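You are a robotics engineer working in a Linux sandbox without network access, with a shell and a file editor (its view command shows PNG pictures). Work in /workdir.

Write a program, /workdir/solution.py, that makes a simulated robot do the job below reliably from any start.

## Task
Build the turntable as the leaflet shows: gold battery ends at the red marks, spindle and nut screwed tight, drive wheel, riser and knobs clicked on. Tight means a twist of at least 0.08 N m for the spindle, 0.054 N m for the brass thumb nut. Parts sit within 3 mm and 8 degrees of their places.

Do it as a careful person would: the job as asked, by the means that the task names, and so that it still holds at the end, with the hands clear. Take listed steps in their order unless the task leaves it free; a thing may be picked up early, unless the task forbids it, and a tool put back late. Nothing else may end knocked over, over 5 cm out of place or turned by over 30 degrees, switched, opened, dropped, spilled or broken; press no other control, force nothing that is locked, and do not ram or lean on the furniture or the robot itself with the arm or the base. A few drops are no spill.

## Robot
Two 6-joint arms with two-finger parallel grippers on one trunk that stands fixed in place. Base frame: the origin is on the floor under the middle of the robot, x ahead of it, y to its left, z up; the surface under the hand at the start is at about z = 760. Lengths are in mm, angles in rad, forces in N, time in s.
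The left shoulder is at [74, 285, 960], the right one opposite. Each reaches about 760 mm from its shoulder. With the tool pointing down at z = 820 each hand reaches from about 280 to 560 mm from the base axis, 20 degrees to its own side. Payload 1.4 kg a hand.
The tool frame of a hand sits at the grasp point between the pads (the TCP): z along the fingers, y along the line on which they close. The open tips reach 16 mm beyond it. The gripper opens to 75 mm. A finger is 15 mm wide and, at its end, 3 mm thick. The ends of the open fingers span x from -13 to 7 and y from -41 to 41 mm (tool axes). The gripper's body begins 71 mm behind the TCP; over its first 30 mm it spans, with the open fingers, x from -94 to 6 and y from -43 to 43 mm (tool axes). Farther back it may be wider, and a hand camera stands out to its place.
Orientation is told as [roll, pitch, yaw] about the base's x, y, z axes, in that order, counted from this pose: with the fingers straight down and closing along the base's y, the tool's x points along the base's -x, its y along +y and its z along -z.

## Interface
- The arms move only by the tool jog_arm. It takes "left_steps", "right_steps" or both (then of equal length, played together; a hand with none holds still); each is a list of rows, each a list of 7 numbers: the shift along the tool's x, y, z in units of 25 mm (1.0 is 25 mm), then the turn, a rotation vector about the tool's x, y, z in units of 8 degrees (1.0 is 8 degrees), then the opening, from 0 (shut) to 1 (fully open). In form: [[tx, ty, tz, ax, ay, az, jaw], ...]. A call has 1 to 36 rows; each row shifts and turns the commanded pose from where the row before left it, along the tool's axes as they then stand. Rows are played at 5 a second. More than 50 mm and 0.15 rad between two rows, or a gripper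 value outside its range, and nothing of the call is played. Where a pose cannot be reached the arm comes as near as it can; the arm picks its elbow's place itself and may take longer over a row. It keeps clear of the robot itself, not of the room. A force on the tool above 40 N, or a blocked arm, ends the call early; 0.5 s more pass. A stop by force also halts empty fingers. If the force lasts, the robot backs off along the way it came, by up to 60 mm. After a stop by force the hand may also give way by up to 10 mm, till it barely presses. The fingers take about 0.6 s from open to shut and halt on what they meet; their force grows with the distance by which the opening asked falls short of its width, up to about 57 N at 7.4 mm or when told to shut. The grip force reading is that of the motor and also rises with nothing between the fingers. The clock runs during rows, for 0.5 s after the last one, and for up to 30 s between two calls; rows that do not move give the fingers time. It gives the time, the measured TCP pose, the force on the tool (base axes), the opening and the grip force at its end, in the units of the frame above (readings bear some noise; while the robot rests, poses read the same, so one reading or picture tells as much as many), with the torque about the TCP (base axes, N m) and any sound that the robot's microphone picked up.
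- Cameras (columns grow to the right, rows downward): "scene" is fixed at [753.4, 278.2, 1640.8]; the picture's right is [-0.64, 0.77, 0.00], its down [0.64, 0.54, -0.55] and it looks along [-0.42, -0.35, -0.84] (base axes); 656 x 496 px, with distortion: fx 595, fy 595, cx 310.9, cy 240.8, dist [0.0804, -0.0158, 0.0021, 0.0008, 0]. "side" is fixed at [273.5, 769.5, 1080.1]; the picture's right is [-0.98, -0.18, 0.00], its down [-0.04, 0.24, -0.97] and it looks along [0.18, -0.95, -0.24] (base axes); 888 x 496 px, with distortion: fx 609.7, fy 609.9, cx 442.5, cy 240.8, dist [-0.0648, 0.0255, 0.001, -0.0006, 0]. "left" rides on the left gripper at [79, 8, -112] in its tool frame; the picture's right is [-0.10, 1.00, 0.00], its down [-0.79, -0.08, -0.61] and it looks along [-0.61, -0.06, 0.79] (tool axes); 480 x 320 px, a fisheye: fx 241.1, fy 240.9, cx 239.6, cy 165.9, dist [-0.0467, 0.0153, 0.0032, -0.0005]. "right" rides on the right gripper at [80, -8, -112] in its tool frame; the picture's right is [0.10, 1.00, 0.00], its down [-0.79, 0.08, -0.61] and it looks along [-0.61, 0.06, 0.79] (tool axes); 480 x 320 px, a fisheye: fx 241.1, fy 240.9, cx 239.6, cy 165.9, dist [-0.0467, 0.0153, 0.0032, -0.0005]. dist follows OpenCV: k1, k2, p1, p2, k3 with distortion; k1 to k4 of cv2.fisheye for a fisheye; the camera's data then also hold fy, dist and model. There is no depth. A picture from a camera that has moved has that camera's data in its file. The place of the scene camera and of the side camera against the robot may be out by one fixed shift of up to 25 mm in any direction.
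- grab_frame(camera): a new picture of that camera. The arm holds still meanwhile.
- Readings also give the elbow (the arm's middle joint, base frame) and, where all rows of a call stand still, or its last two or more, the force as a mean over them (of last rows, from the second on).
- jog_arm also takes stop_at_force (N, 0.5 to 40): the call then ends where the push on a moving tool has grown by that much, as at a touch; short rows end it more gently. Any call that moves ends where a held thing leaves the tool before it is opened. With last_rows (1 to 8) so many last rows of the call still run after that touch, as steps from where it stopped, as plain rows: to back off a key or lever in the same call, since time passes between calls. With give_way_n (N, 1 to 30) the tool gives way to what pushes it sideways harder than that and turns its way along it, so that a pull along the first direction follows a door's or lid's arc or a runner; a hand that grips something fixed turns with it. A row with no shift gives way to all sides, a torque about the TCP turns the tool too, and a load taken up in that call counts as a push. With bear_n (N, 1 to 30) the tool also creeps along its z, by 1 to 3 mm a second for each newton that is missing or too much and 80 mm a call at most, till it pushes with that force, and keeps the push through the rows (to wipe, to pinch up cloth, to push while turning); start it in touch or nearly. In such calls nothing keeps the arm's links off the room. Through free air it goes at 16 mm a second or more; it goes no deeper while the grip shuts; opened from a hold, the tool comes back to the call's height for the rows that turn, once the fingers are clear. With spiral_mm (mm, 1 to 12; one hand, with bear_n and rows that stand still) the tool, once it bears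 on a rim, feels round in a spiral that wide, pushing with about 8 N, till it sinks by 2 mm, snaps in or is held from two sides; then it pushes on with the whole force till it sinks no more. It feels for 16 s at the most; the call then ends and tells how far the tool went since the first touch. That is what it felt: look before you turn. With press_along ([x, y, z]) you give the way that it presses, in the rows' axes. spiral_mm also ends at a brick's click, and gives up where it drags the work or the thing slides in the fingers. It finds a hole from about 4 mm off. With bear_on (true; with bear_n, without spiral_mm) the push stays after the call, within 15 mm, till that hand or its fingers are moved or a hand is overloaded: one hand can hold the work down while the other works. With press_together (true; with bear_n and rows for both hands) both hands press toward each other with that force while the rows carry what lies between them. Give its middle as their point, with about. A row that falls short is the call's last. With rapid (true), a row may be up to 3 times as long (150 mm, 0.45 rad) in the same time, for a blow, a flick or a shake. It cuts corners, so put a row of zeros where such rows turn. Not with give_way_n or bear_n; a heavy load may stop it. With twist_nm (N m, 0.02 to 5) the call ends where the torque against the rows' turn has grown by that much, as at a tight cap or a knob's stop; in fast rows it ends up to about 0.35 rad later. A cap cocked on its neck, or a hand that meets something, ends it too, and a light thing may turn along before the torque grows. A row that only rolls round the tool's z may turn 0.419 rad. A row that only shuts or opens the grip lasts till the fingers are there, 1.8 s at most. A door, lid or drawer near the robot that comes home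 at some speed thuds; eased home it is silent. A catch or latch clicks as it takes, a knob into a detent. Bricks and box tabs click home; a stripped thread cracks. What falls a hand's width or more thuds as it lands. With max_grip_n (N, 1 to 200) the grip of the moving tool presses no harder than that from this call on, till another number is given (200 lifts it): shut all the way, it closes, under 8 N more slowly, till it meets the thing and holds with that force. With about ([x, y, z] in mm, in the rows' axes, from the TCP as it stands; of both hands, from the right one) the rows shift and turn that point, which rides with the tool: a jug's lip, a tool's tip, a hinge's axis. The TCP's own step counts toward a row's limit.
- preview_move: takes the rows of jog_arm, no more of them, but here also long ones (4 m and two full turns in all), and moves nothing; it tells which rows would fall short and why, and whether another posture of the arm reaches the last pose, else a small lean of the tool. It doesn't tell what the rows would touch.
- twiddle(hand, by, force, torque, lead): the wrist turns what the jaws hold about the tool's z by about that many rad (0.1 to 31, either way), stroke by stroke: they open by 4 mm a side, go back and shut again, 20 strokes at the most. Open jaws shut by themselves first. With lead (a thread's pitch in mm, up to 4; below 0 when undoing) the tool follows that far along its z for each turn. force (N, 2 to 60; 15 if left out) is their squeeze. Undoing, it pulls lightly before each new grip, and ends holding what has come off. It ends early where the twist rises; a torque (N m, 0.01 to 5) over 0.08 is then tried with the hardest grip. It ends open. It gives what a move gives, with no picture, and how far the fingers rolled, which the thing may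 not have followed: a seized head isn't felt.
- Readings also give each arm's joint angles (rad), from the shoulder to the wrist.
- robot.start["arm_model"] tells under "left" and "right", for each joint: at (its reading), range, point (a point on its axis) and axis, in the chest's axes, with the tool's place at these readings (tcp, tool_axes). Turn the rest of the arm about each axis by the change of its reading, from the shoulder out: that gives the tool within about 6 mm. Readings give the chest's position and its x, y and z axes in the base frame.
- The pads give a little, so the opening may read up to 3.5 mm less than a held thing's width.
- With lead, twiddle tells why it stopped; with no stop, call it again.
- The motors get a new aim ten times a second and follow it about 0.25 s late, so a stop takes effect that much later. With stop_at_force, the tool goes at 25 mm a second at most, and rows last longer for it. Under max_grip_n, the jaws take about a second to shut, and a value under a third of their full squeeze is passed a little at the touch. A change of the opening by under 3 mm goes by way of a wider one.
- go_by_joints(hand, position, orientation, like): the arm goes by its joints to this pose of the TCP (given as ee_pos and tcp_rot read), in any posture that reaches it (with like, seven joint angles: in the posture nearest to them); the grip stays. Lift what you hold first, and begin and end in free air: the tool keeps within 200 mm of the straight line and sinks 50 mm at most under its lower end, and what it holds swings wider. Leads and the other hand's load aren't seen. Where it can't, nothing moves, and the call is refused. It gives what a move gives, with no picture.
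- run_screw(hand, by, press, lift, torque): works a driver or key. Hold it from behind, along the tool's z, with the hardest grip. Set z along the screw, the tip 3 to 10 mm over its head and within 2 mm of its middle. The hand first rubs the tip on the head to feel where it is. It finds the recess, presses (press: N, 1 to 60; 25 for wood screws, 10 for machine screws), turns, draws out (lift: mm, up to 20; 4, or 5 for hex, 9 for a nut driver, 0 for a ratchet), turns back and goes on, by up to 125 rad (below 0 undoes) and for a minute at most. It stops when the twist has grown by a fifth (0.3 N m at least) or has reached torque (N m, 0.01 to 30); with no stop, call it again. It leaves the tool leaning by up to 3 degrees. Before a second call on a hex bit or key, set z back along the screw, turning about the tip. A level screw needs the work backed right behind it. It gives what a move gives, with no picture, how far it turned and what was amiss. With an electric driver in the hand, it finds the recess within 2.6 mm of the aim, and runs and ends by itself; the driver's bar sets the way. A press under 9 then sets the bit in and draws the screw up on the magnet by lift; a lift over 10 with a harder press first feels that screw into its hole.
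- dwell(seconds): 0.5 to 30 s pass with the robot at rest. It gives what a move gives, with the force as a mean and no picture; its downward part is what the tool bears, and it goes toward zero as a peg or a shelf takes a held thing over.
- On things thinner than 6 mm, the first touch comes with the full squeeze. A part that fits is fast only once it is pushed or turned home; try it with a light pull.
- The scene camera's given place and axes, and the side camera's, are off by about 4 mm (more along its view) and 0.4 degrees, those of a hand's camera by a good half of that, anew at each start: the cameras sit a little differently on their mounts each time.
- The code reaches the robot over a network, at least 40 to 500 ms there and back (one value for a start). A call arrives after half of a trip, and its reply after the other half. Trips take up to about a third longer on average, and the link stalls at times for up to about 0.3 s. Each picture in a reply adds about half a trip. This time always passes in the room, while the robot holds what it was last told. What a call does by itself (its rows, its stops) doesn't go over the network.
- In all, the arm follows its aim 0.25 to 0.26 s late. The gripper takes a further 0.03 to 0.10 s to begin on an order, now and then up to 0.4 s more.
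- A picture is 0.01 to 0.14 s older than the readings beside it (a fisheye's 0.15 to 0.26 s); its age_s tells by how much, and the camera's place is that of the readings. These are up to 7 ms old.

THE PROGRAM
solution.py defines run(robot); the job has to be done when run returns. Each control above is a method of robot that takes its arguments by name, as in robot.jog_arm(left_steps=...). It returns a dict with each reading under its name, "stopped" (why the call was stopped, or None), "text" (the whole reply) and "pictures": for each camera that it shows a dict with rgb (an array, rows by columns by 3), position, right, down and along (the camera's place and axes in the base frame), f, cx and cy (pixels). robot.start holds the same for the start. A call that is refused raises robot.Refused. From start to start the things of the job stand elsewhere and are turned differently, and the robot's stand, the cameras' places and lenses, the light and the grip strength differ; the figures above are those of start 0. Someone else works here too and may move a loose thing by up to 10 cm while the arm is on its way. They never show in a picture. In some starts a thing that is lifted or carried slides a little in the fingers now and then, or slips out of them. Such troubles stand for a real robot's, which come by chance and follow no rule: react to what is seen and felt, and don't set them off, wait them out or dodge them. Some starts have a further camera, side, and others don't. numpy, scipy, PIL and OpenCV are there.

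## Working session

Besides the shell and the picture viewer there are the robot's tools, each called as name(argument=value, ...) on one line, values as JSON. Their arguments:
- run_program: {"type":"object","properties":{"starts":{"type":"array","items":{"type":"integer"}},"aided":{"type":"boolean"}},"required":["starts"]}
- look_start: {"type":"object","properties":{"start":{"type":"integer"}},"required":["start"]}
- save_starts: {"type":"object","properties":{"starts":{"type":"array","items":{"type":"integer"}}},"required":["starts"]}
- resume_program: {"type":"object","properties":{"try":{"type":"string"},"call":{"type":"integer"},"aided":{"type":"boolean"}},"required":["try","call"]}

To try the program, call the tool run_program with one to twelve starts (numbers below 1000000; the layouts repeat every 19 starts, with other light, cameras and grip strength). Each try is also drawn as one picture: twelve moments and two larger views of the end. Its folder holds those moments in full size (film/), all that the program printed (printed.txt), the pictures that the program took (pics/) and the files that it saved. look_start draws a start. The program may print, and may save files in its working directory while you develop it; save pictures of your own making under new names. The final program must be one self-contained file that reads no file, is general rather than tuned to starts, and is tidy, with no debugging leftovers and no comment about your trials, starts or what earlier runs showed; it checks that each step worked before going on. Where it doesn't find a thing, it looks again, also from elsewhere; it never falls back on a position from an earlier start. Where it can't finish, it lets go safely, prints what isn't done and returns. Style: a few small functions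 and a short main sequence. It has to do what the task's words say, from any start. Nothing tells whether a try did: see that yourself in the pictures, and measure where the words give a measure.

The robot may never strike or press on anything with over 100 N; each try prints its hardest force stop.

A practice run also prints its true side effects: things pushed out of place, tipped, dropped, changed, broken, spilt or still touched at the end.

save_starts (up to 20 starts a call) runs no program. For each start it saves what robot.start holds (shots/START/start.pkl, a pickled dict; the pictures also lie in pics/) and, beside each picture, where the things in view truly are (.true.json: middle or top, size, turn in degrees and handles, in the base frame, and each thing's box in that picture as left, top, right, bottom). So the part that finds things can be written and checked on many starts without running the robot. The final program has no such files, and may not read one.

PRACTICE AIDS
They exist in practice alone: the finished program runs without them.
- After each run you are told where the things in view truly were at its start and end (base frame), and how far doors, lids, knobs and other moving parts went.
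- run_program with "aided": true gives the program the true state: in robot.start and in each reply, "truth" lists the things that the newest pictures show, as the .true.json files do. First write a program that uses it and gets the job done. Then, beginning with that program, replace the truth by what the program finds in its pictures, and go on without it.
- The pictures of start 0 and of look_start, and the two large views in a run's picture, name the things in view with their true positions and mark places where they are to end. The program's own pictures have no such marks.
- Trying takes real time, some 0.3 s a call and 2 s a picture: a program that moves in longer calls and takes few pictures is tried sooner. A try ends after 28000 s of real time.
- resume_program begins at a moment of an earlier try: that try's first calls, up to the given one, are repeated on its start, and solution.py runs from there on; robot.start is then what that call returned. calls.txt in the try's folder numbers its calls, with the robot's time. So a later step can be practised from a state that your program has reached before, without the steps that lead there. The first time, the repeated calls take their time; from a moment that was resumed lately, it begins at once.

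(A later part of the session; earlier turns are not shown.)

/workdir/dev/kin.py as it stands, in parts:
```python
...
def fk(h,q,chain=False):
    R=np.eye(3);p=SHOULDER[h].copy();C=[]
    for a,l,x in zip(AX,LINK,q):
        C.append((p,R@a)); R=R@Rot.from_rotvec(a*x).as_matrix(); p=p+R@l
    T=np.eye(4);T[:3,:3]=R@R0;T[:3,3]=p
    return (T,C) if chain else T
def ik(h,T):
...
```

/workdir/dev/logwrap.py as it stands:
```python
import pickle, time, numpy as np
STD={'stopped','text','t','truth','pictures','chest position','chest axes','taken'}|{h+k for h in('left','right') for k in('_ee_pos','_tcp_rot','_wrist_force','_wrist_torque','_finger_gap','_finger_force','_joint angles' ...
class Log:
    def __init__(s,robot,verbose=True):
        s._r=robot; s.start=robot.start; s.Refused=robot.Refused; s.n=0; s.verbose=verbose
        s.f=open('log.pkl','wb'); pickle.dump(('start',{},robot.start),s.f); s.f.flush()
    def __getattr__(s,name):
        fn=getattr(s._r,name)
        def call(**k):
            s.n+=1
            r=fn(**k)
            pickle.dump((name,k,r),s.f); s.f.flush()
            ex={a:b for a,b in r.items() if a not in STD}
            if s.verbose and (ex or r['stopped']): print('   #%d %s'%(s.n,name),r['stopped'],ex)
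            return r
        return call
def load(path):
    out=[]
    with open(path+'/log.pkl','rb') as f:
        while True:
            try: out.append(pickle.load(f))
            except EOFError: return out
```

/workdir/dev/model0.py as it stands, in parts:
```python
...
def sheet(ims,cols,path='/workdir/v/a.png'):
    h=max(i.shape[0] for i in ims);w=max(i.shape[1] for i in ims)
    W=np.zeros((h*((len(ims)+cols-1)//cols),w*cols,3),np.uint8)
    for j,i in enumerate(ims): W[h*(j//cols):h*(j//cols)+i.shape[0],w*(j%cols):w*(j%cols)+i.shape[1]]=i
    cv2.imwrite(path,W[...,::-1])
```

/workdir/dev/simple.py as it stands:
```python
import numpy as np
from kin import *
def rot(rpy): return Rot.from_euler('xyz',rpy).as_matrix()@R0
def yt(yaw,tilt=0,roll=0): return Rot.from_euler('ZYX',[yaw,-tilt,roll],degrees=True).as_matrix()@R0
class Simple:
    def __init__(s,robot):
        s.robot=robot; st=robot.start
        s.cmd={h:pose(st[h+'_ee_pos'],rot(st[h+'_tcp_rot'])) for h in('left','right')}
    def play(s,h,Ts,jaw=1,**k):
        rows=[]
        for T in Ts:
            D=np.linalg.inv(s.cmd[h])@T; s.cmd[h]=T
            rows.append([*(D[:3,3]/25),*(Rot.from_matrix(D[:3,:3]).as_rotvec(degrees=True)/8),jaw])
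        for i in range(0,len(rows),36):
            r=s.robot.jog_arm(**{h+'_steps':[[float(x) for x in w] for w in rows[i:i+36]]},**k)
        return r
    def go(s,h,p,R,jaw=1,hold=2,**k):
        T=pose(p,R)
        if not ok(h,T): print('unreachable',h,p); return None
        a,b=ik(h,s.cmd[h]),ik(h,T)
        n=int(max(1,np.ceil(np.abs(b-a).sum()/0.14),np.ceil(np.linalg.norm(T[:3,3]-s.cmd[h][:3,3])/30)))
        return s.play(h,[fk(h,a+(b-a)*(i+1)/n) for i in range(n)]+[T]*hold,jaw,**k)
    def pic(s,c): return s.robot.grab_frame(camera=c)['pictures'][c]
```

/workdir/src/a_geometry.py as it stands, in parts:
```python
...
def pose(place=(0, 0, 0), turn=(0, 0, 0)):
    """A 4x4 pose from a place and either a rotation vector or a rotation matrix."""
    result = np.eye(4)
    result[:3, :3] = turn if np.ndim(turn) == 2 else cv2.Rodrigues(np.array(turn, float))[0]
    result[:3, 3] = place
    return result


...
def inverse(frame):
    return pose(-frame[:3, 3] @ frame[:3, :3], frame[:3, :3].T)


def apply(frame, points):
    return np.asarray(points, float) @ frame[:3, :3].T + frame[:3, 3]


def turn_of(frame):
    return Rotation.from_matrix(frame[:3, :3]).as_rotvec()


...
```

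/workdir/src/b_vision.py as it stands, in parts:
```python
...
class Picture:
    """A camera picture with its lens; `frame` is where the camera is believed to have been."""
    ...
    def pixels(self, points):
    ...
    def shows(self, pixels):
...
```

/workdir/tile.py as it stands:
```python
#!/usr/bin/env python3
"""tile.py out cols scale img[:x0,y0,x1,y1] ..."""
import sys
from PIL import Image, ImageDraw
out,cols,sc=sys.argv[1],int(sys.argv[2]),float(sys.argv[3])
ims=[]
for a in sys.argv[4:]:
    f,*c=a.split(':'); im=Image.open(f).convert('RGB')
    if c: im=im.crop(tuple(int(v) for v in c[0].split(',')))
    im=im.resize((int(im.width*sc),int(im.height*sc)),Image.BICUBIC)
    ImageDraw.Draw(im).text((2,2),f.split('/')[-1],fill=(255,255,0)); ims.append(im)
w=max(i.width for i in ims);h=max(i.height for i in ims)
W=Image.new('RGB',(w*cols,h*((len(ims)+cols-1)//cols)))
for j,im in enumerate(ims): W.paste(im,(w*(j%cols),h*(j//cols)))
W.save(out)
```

View /workdir/v/a.png

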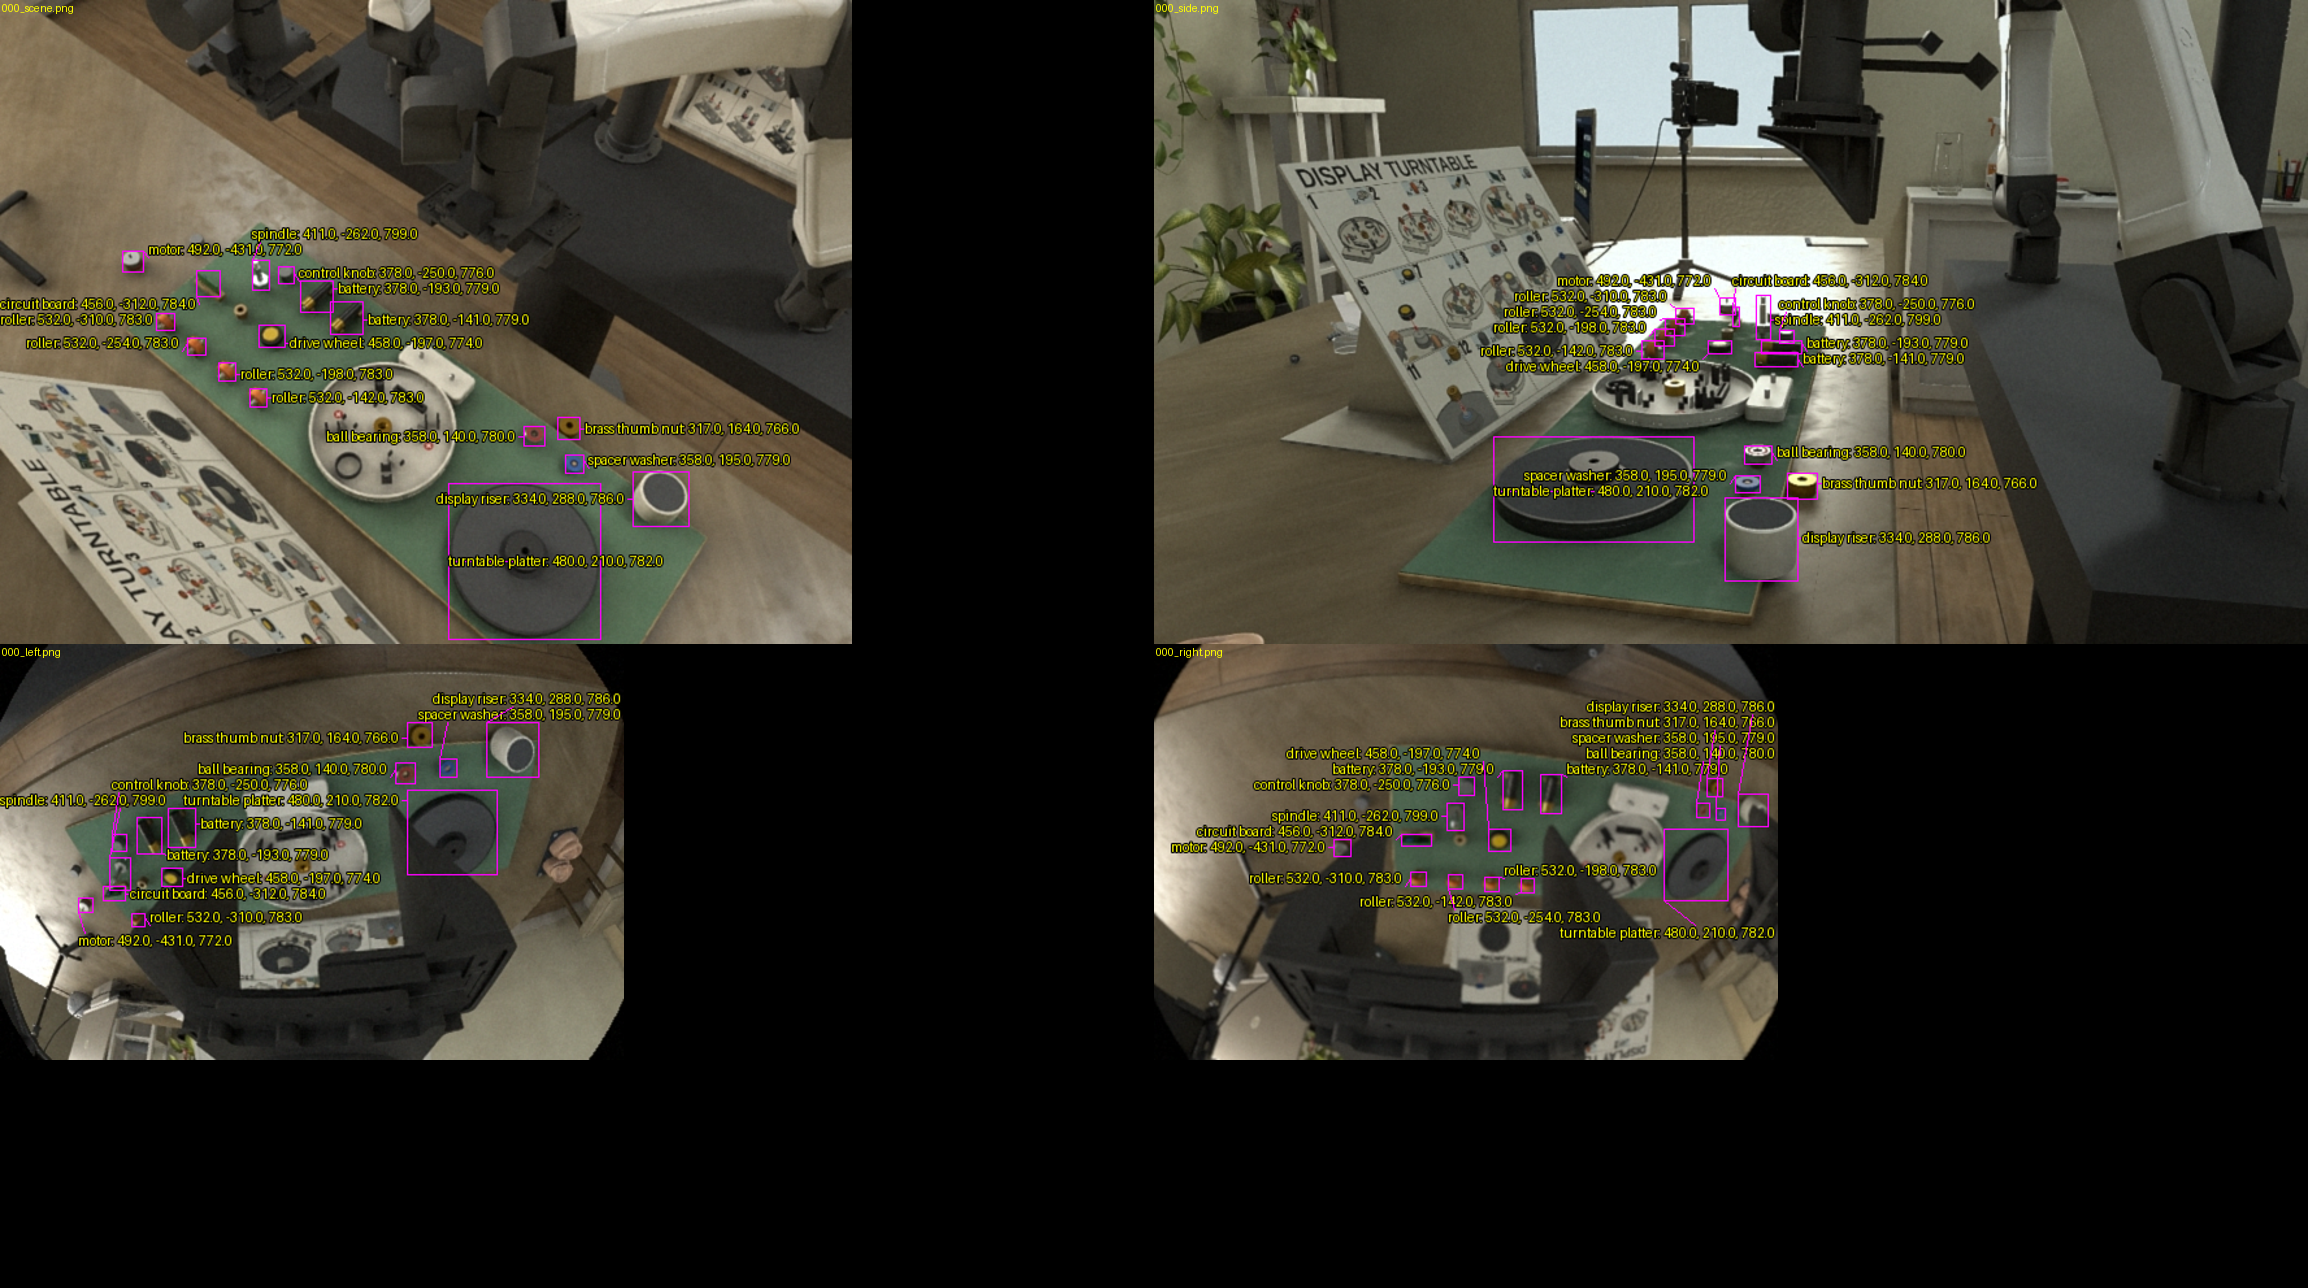

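```bash
cd /workdir; cat dev/t7.py; cat > dev/t8.py <<'E'
import sys; sys.path.insert(0,'/workdir/dev')
from model0 import *
from simple import rot
import pickle
np.set_printoptions(precision=2,suppress=True,linewidth=170)
for s in range(20):
    st=pickle.load(open(f'/workdir/shots/{s}/start.pkl','rb'))
    o=[]
    for h in('left','right'):
        p=Picture(st['pictures'][h]); T=pose(st[h+'_ee_pos'],rot(st[h+'_tcp_rot'])); M=inverse(T)@p.frame
        o+=[M[:3,3],np.degrees(turn_of(M)),p.focal,p.middle]
    print(s,*o)
E
python3 dev/t8.py; python3 tile.py v/a.png 2 2.2 runs/005_start12/pics/008_left.png runs/005_start12/pics/026_left.png
```

```text
from ba import *
import pickle,kin
from logwrap import load
from scipy.optimize import least_squares
np.set_printoptions(precision=2,suppress=True,linewidth=170)
V=pickle.load(open('views12.pkl','rb')); Wi=pose((367,150,760))
def grav(h,q):
    T,Ch=kin.fk(h,q,True); P=[c[0] for c in Ch]
    ms=[((P[1]+P[2])/2,1.2),((P[2]+P[3])/2,.9),(P[3],.3),(P[4],.4),(apply(T,[-44,0,-110]),.75)]
    return np.array([sum(a@np.cross(c-p,[0,0,-9.81*m]) for c,m in ms[max(0,j-1):]) for j,(p,a) in enumerate(Ch)])/1000
for h in('left','right'):
    vs=[v for v in V if v['h']==h and v['n'] not in(27,37,100)]
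    for v in vs: v['g']=grav(h,v['q']); v['w']=np.linalg.cholesky(np.linalg.inv(v['pic'].cov*4+doubt(.3,.1))).T
    print(np.mean([v['g'] for v in vs],0),np.std([v['g'] for v in vs],0))
    for name,s in(('off',[1,0,0,0]),('off+grav',[1,1,0,0]),('+gain',[1,1,1,0]),('+base',[1,1,0,1]),('all',[1,1,1,1])):
        sig=np.r_[[3]*6,[3]*3,[.3]*3,np.array([0,.3,.3,2,2,2])*s[1],np.ones(6)*s[2],np.array([5,5,5,1,1,0])*s[3]]
        def pred(v,u):
            x=u*sig; T=kin.fk(h,v['q']+np.radians(x[:6]+x[12:18]*v['g']+x[18:24]*v['q']))@v['M']@pose(x[6:9],np.radians(x[9:12]))
            S=pose(kin.SHOULDER[h]); return inverse(Wi)@S@pose(x[24:27],np.radians(x[27:]))@inverse(S)@T
        res=lambda u:np.r_[np.concatenate([v['w']@twist_between(pred(v,u),v['pic'].frame) for v in vs]),u]
        r=least_squares(res,np.zeros(30),loss='soft_l1',f_scale=2); x=r.x*sig
        R=np.array([twist_between(pred(v,r.x),v['pic'].frame) for v in vs]); R[:,3:]*=57.3
        print(h,name,'cost %.0f'%r.cost,'rms',np.sqrt((R**2).mean(0))); print('    off',x[:6],'cam',x[6:12],'grav',x[12:18],'\n    gain',x[18:24],'base',x[24:])
0 [  79.95    6.93 -113.14] [-28.35 -31.42  91.76] [241.1 240.9] [239.6 165.9] [  79.76   -7.91 -111.49] [-30.48 -27.81  81.09] [241.1 240.9] [239.6 165.9]
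1 [  78.59    7.78 -112.67] [-28.44 -31.39  91.75] [241.1 240.9] [239.6 165.9] [  79.25   -7.94 -111.72] [-30.59 -27.76  81.09] [241.1 240.9] [239.6 165.9]
2 [  78.42    8.   -113.19] [-28.38 -31.28  91.85] [241.1 240.9] [239.6 165.9] [  79.62   -8.   -111.6 ] [-30.55 -27.68  81.13] [241.1 240.9] [239.6 165.9]
3 [  79.87    8.44 -112.77] [-28.4  -31.4   91.65] [241.1 240.9] [239.6 165.9] [  79.26   -7.68 -111.52] [-30.61 -27.72  81.02] [241.1 240.9] [239.6 165.9]
4 [  79.74    8.75 -112.89] [-28.2  -31.44  91.73] [241.1 240.9] [239.6 165.9] [  79.63   -7.67 -111.74] [-30.39 -27.79  81.15] [241.1 240.9] [239.6 165.9]
5 [  79.99    6.97 -112.98] [-28.36 -31.4   91.7 ] [241.1 240.9] [239.6 165.9] [  79.28   -8.08 -111.57] [-30.44 -27.63  81.1 ] [241.1 240.9] [239.6 165.9]
6 [  79.07    8.23 -112.98] [-28.44 -31.17  91.81] [241.1 240.9] [239.6 165.9] [  79.42   -7.82 -111.35] [-30.62 -27.59  81.18] [241.1 240.9] [239.6 165.9]
7 [  79.25    9.05 -113.12] [-28.52 -31.38  91.85] [241.1 240.9] [239.6 165.9] [  80.68   -8.01 -110.94] [-30.67 -27.74  81.09] [241.1 240.9] [239.6 165.9]
8 [  80.02    8.07 -112.82] [-28.46 -31.3   91.75] [241.1 240.9] [239.6 165.9] [  80.01   -7.44 -111.65] [-30.55 -27.71  81.07] [241.1 240.9] [239.6 165.9]
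9 [  80.3     7.59 -113.09] [-28.41 -31.38  91.75] [241.1 240.9] [239.6 165.9] [  79.48   -7.52 -111.8 ] [-30.57 -27.71  81.03] [241.1 240.9] [239.6 165.9]
10 [  80.17    7.82 -112.8 ] [-28.58 -31.36  91.88] [241.1 240.9] [239.6 165.9] [  79.48   -7.74 -111.86] [-30.69 -27.63  81.16] [241.1 240.9] [239.6 165.9]
11 [  80.18    8.42 -112.9 ] [-28.53 -31.41  91.69] [241.1 240.9] [239.6 165.9] [  79.47   -7.33 -111.86] [-30.59 -27.82  81.13] [241.1 240.9] [239.6 165.9]
12 [  80.18    8.4  -112.56] [-28.42 -31.46  91.78] [241.1 240.9] [239.6 165.9] [  79.35   -7.69 -111.65] [-30.53 -27.76  81.14] [241.1 240.9] [239.6 165.9]
13 [  78.8     7.01 -112.98] [-28.47 -31.29  91.65] [241.1 240.9] [239.6 165.9] [  79.33   -7.7  -111.6 ] [-30.54 -27.62  80.99] [241.1 240.9] [239.6 165.9]
14 [  78.85    8.45 -113.11] [-28.4  -31.43  91.85] [241.1 240.9] [239.6 165.9] [  79.64   -7.66 -111.62] [-30.47 -27.79  81.12] [241.1 240.9] [239.6 165.9]
15 [  78.62    7.72 -112.37] [-28.42 -31.22  91.76] [241.1 240.9] [239.6 165.9] [  79.5    -7.79 -111.97] [-30.6  -27.56  81.06] [241.1 240.9] [239.6 165.9]
16 [  79.14    6.83 -113.14] [-28.51 -31.35  91.74] [241.1 240.9] [239.6 165.9] [  79.74   -7.9  -111.62] [-30.54 -27.72  81.05] [241.1 240.9] [239.6 165.9]
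17 [  79.96    7.39 -112.9 ] [-28.41 -31.36  91.69] [241.1 240.9] [239.6 165.9] [  79.47   -8.02 -111.76] [-30.55 -27.68  81.01] [241.1 240.9] [239.6 165.9]
18 [  79.81    7.   -112.9 ] [-28.5  -31.45  91.67] [241.1 240.9] [239.6 165.9] [  79.77   -7.92 -111.4 ] [-30.65 -27.69  80.99] [241.1 240.9] [239.6 165.9]
19 [  80.53    6.83 -113.07] [-28.51 -31.33  91.67] [241.1 240.9] [239.6 165.9] [  79.66   -7.83 -111.38] [-30.7  -27.7   81.08] [241.1 240.9] [239.6 165.9]
```

View /workdir/v/a.png

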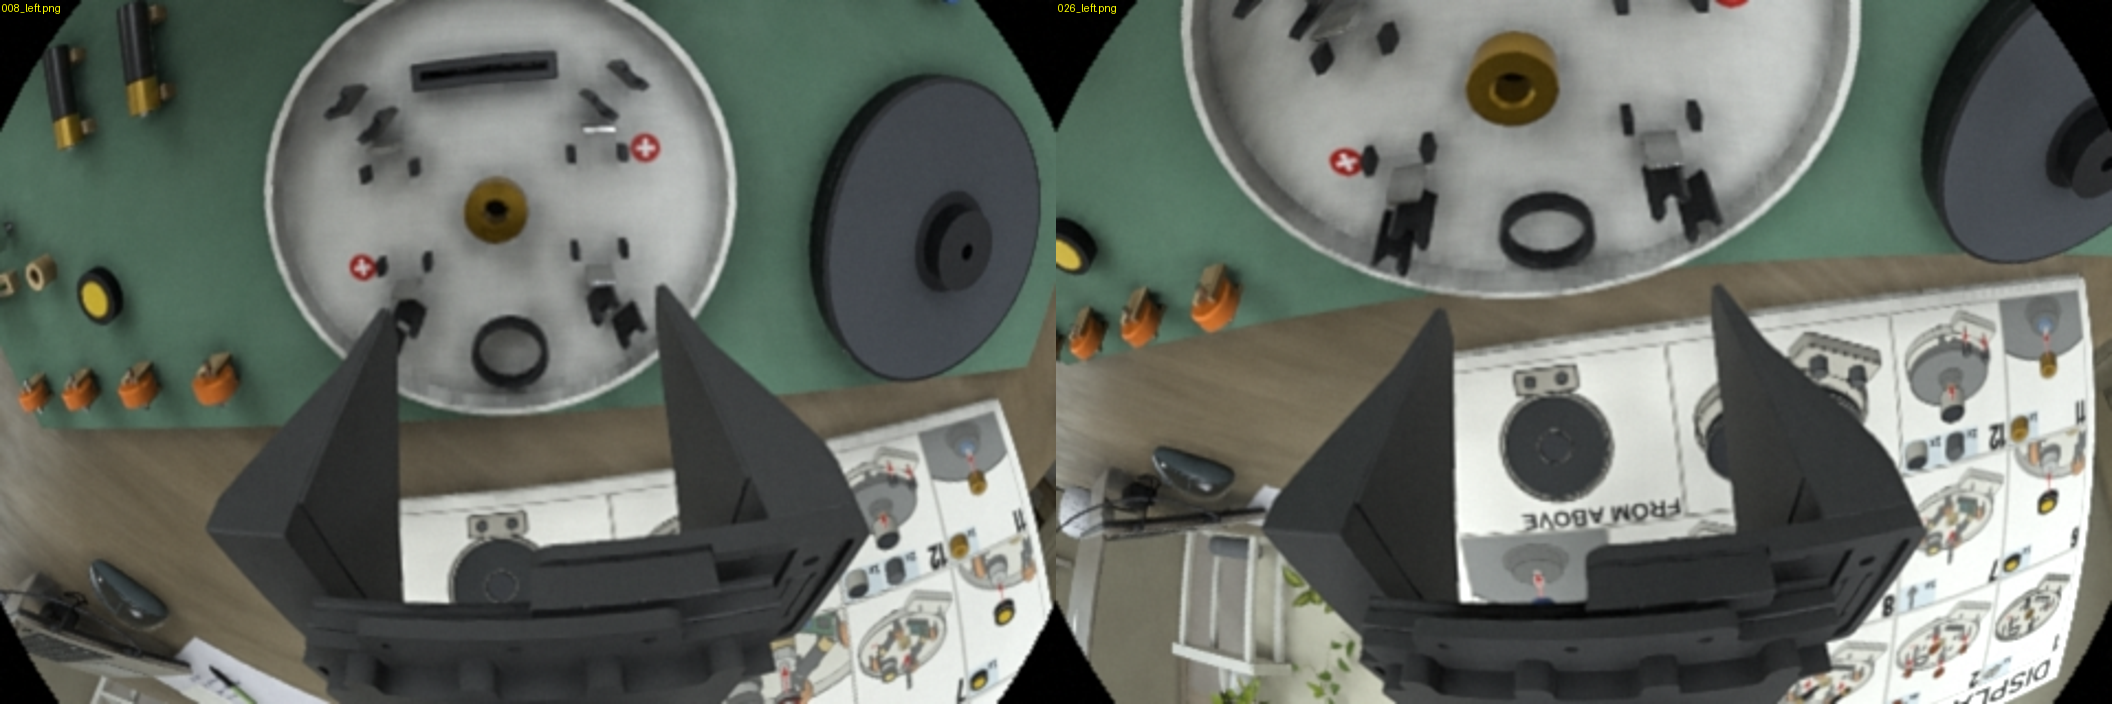

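```bash
cd /workdir; ls shots/*/pics/*side.png; cat > dev/t9.py <<'E'
import sys; sys.path.insert(0,'/workdir/dev')
from model0 import *
from simple import rot
import pickle
ims=[]
for s in range(20):
    st=pickle.load(open(f'/workdir/shots/{s}/start.pkl','rb'))
    if 'side' not in st['pictures']: continue
    p=Picture(st['pictures']['side'])
    for h in('left','right'):
        T=pose(st[h+'_ee_pos'],rot(st[h+'_tcp_rot'])); c=apply(T,[-20,0,-60]); d=np.linalg.norm(c-p.frame[:3,3])
        u=p.pixels(c)
        if d<800 and p.shows(u):
            r=int(130*610/d); print(s,h,d,p.frame[:3,3])
            im=cv2.getRectSubPix(p.rgb,(2*r,2*r),tuple(u)); ims.append(((cv2.resize(im,(500,500),interpolation=cv2.INTER_CUBIC).clip(0,255)/255)**.55*255).astype(np.uint8))
sheet(ims[:12],4)
E
python3 dev/t9.py
```

```text
shots/0/pics/000_side.png
shots/1/pics/000_side.png
shots/10/pics/000_side.png
shots/11/pics/000_side.png
shots/12/pics/000_side.png
shots/13/pics/000_side.png
shots/14/pics/000_side.png
shots/15/pics/000_side.png
shots/16/pics/000_side.png
shots/17/pics/000_side.png
shots/18/pics/000_side.png
shots/19/pics/000_side.png
shots/2/pics/000_side.png
shots/3/pics/000_side.png
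shots/4/pics/000_side.png
shots/5/pics/000_side.png
shots/6/pics/000_side.png
shots/7/pics/000_side.png
shots/8/pics/000_side.png
shots/9/pics/000_side.png
0 left 741.072393759221 [ 273.5  769.5 1080.1]
1 left 723.7844358024685 [  62.   -68.9 1725.9]
1 right 723.6920638911545 [  62.   -68.9 1725.9]
3 left 751.738453694881 [  47.2  842.7 1157.1]
4 left 766.8739932166035 [ 180.7 -683.5 1077.3]
4 right 524.2898706425258 [ 180.7 -683.5 1077.3]
5 left 735.1121223207382 [ 343.7 -243.  1719.1]
5 right 637.4549928639179 [ 343.7 -243.  1719.1]
6 right 598.559616819959 [ 136.  -610.8 1615.4]
8 left 750.0463837497775 [ 120.2  177.  1767.1]
9 left 686.8667553621941 [  77.3  682.4 1108.7]
10 left 755.2661806247389 [ 152.1  218.3 1781.9]
11 left 768.4949270804306 [ 670.5   97.6 1747.2]
14 left 726.3498031685533 [ 129.2  196.8 1745.3]
14 right 774.134679245762 [ 129.2  196.8 1745.3]
15 left 790.6197253877351 [ 220.8 -772.3 1141.8]
15 right 542.2167437651144 [ 220.8 -772.3 1141.8]
17 right 609.1471670142859 [ 204.5 -683.6 1091.2]
18 left 729.9183175000146 [ 165.2   97.  1769.3]
19 left 723.0277330797829 [ 199.7   97.7 1764. ]
```

View /workdir/v/a.png

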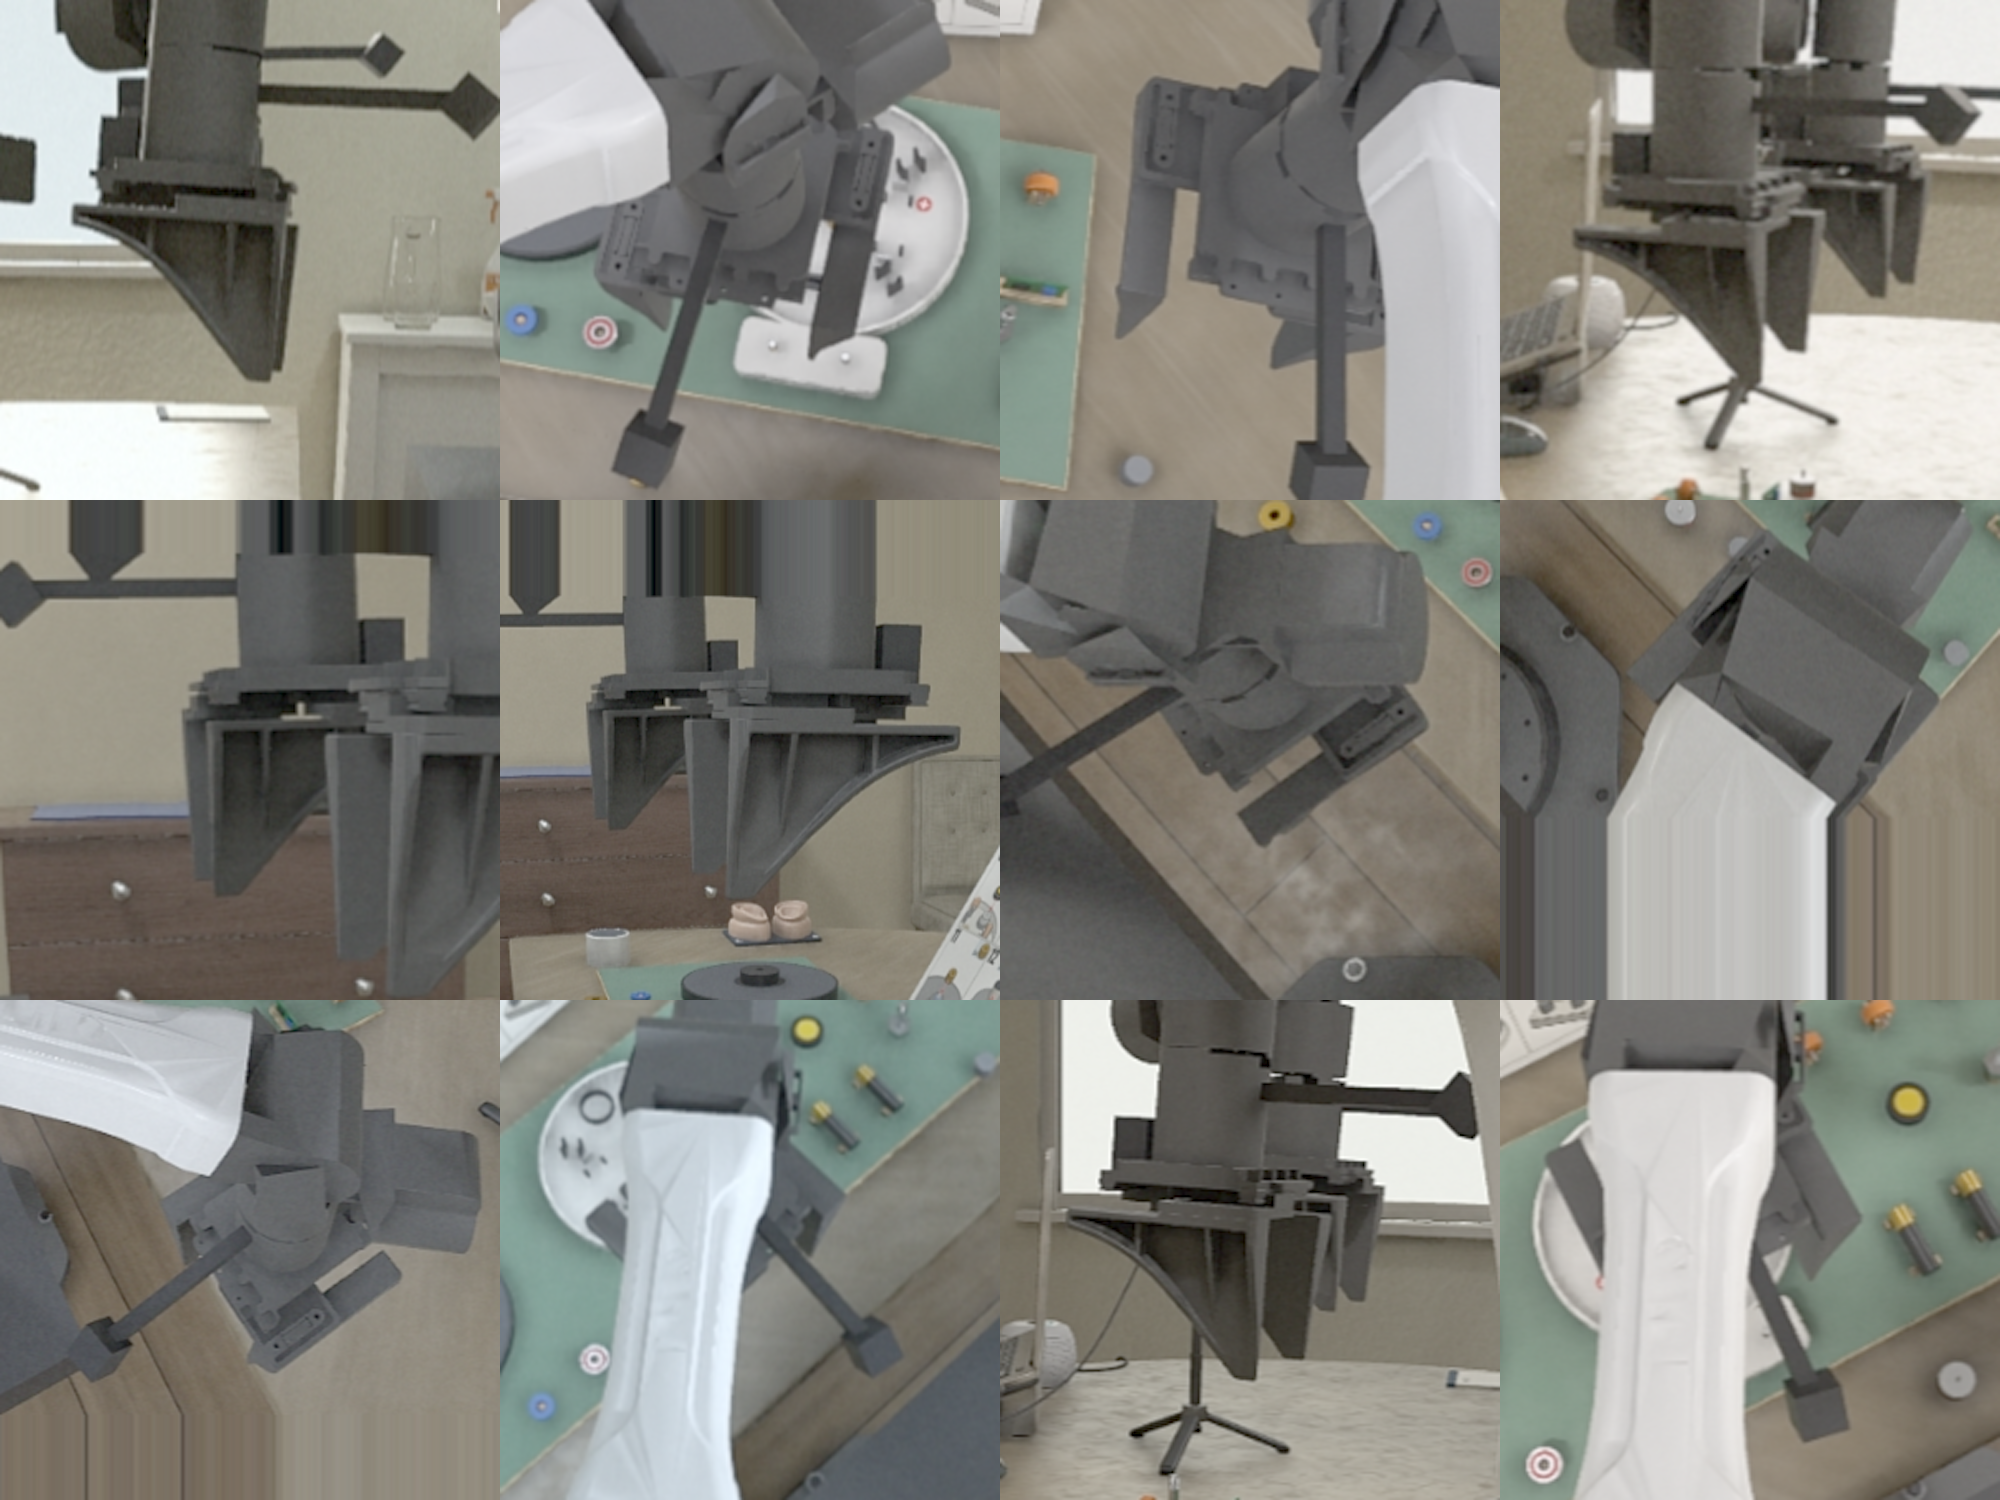

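```bash
cd /workdir; cat > solution.py <<'E'
import sys; sys.path.insert(0,'/workdir/dev')
from logwrap import Log
from simple import *
import pickle,time
def run(robot):
    t0=time.time()
    robot=Log(robot); S=Simple(robot); go=S.go; pic=S.pic; rec=[]
    b=np.array([t for t in robot.start['truth'] if t['name']=='ball bearing'][0]['centre'])+[109,-140,-780]
    def to(h,qs,tag,jaw=1,shot=False,**k):
        r=S.play(h,[fk(h,q) for q in qs],jaw,**k); rec.append((tag,h,robot.n,qs[-1],shot))
        if shot: pic(h)
        return r
    for h,s in(('right',-1),('left',1)):
        if h=='right': go('left',[250,450,1020],yt(0))
        go(h,b+[0,0,980],yt(-30*s,15)); go(h,b+[0,0,880],yt(-30*s,15))
        q=ik(h,S.cmd[h])
        for jaw in(1,.75,.5,.3,.15,0,1): to(h,[q]*5,'jaw',jaw,True)
        if h=='right': go(h,b+[0,0,980],yt(-30*s,15)); go('right',[260,-460,1020],yt(0))
    d=np.radians(1)*np.array([1,-1,1,1,1,1])
    to(h,[q-2.5*d]*2,'x'); 
    for i,a in enumerate([*np.arange(-1,1.5,.1),*np.arange(1.5,-1.5,-.1)]): to(h,[q+a*d],'tri',1,i%3==0)
    rng=np.random.default_rng(0)
    for i in range(24):
        q1=q+rng.normal(size=6)*.01
        to(h,[q1+d*np.array([.5,.8,.6,.5,.6,.5])*a*(-1)**k for k,a in enumerate(np.linspace(1.8,.6,(6,12)[i%2]))]+[q1],'dither%d'%(i%2),1,i%2==0)
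    for i in range(30):
        q1=q+rng.normal(size=6)*.015
        to(h,[q1],'step')
    go(h,b+[0,0,950],yt(0,0),0)
    p=b+[-45,115,0]
    go(h,p+[0,0,950],yt(0),0); go(h,p+[0,0,830],yt(0),0); pic(h)
    z0=None
    for z in range(812,750,-2):
        r=to(h,[ik(h,pose(p+[0,0,z],yt(0)))]*3,'press',0,z%4==0)
        if abs(r[h+'_mean force'][2])>22: break
    for z in range(z,815,3): to(h,[ik(h,pose(p+[0,0,z],yt(0)))]*3,'press',0)
    go(h,p+[0,0,950],yt(0),0)
    pickle.dump(rec,open('rec.pkl','wb')); print(t0,time.time()-t0,robot.n)
E
```

```text
(no output)
```

run_program(starts=[12,2], aided=true)

```text
start 12: the program ran to its end; ended at 278 s after 246 calls; force stops 0; side effects: none; picture: runs/006_start12/film.png
truly, at the start (base frame, mm): roller middle [432.0, 8.0, 783.0], turned -90.0 degrees; roller middle [432.0, -48.0, 783.0], turned -90.0 degrees; roller middle [432.0, -104.0, 783.0], turned -90.0 degrees; roller middle [432.0, -160.0, 783.0], turned -90.0 degrees; battery middle [278.0, 9.0, 779.0], turned -90.0 degrees; battery middle [278.0, -43.0, 779.0], turned -90.0 degrees; circuit board middle [356.0, -162.0, 784.0], turned -90.0 degrees; motor middle [193.0, 136.0, 772.0], turned -86.0 degrees; ball bearing middle [258.0, 290.0, 780.0], turned -90.0 degrees; turntable platter middle [380.0, 360.0, 782.0], turned -90.0 degrees; spacer washer middle [258.0, 345.0, 779.0], turned -90.0 degrees; drive wheel middle [380.0, -59.0, 774.0], turned -59.0 degrees; spindle middle [327.0, -129.0, 799.0], turned -14.0 degrees; brass thumb nut middle [185.0, 442.0, 766.0], turned 69.0 degrees; display riser middle [327.0, 550.0, 777.0], turned 29.0 degrees; control knob middle [184.0, -80.0, 767.0], turned -48.0 degrees
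truly, at the end (base frame, mm): roller middle [432.0, 8.0, 783.0], turned -90.0 degrees; roller middle [432.0, -48.0, 783.0], turned -90.0 degrees; roller middle [432.0, -104.0, 783.0], turned -90.0 degrees; roller middle [432.0, -160.0, 783.0], turned -90.0 degrees; battery middle [278.0, 9.0, 779.0], turned -90.0 degrees; battery middle [278.0, -43.0, 779.0], turned -90.0 degrees; circuit board middle [356.0, -162.0, 784.0], turned -90.0 degrees; motor middle [193.0, 136.0, 772.0], turned -86.0 degrees; ball bearing middle [258.0, 290.0, 780.0], turned -90.0 degrees; turntable platter middle [380.0, 360.0, 782.0], turned -90.0 degrees; spacer washer middle [258.0, 345.0, 779.0], turned -90.0 degrees; drive wheel middle [380.0, -59.0, 774.0], turned -59.0 degrees; spindle middle [327.0, -129.0, 799.0], turned -14.0 degrees; brass thumb nut middle [185.0, 442.0, 766.0], turned 69.0 degrees; display riser middle [327.0, 550.0, 777.0], turned 29.0 degrees; control knob middle [184.0, -80.0, 767.0], turned -48.0 degrees
unreachable right [367. 150. 980.]
unreachable right [367. 150. 880.]
unreachable right [367. 150. 980.]
1797991829.68314 173.07850646972656 246

start 2: the program ran to its end; ended at 262 s after 246 calls; force stops 0; side effects: none; picture: runs/006_start2/film.png
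truly, at the start (base frame, mm): roller middle [482.0, -42.0, 783.0], turned -90.0 degrees; roller middle [482.0, -98.0, 783.0], turned -90.0 degrees; roller middle [482.0, -154.0, 783.0], turned -90.0 degrees; roller middle [482.0, -210.0, 783.0], turned -90.0 degrees; battery middle [328.0, -41.0, 779.0], turned -90.0 degrees; battery middle [328.0, -93.0, 779.0], turned -90.0 degrees; circuit board middle [406.0, -212.0, 784.0], turned -90.0 degrees; motor middle [233.0, -21.0, 772.0], turned 130.0 degrees; ball bearing middle [308.0, 240.0, 780.0], turned -90.0 degrees; turntable platter middle [430.0, 310.0, 782.0], turned -90.0 degrees; spacer washer middle [308.0, 295.0, 779.0], turned -90.0 degrees; drive wheel middle [408.0, -97.0, 774.0], turned -90.0 degrees; spindle middle [408.0, -152.0, 801.0], turned -90.0 degrees; brass thumb nut middle [232.0, 267.0, 766.0], turned 10.0 degrees; display riser middle [289.0, 416.0, 786.0], turned -132.0 degrees; control knob middle [234.0, -117.0, 767.0], turned -170.0 degrees
truly, at the end (base frame, mm): roller middle [482.0, -42.0, 783.0], turned -90.0 degrees; roller middle [482.0, -98.0, 783.0], turned -90.0 degrees; roller middle [482.0, -154.0, 783.0], turned -90.0 degrees; roller middle [482.0, -210.0, 783.0], turned -90.0 degrees; battery middle [328.0, -41.0, 779.0], turned -90.0 degrees; battery middle [328.0, -93.0, 779.0], turned -90.0 degrees; circuit board middle [406.0, -212.0, 784.0], turned -90.0 degrees; motor middle [233.0, -21.0, 772.0], turned 130.0 degrees; ball bearing middle [308.0, 240.0, 780.0], turned -90.0 degrees; turntable platter middle [443.0, 374.0, 782.0], turned -90.0 degrees; spacer washer middle [308.0, 295.0, 779.0], turned -90.0 degrees; drive wheel middle [408.0, -97.0,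 774.0], turned -90.0 degrees; spindle middle [408.0, -152.0, 801.0], turned -90.0 degrees; brass thumb nut middle [232.0, 267.0, 766.0], turned 10.0 degrees; display riser middle [289.0, 416.0, 786.0], turned -132.0 degrees; control knob middle [234.0, -117.0, 767.0], turned -170.0 degrees
unreachable right [417. 100. 980.]
unreachable right [417. 100. 880.]
unreachable right [417. 100. 980.]
1797991830.8444989 179.71662425994873 246
```

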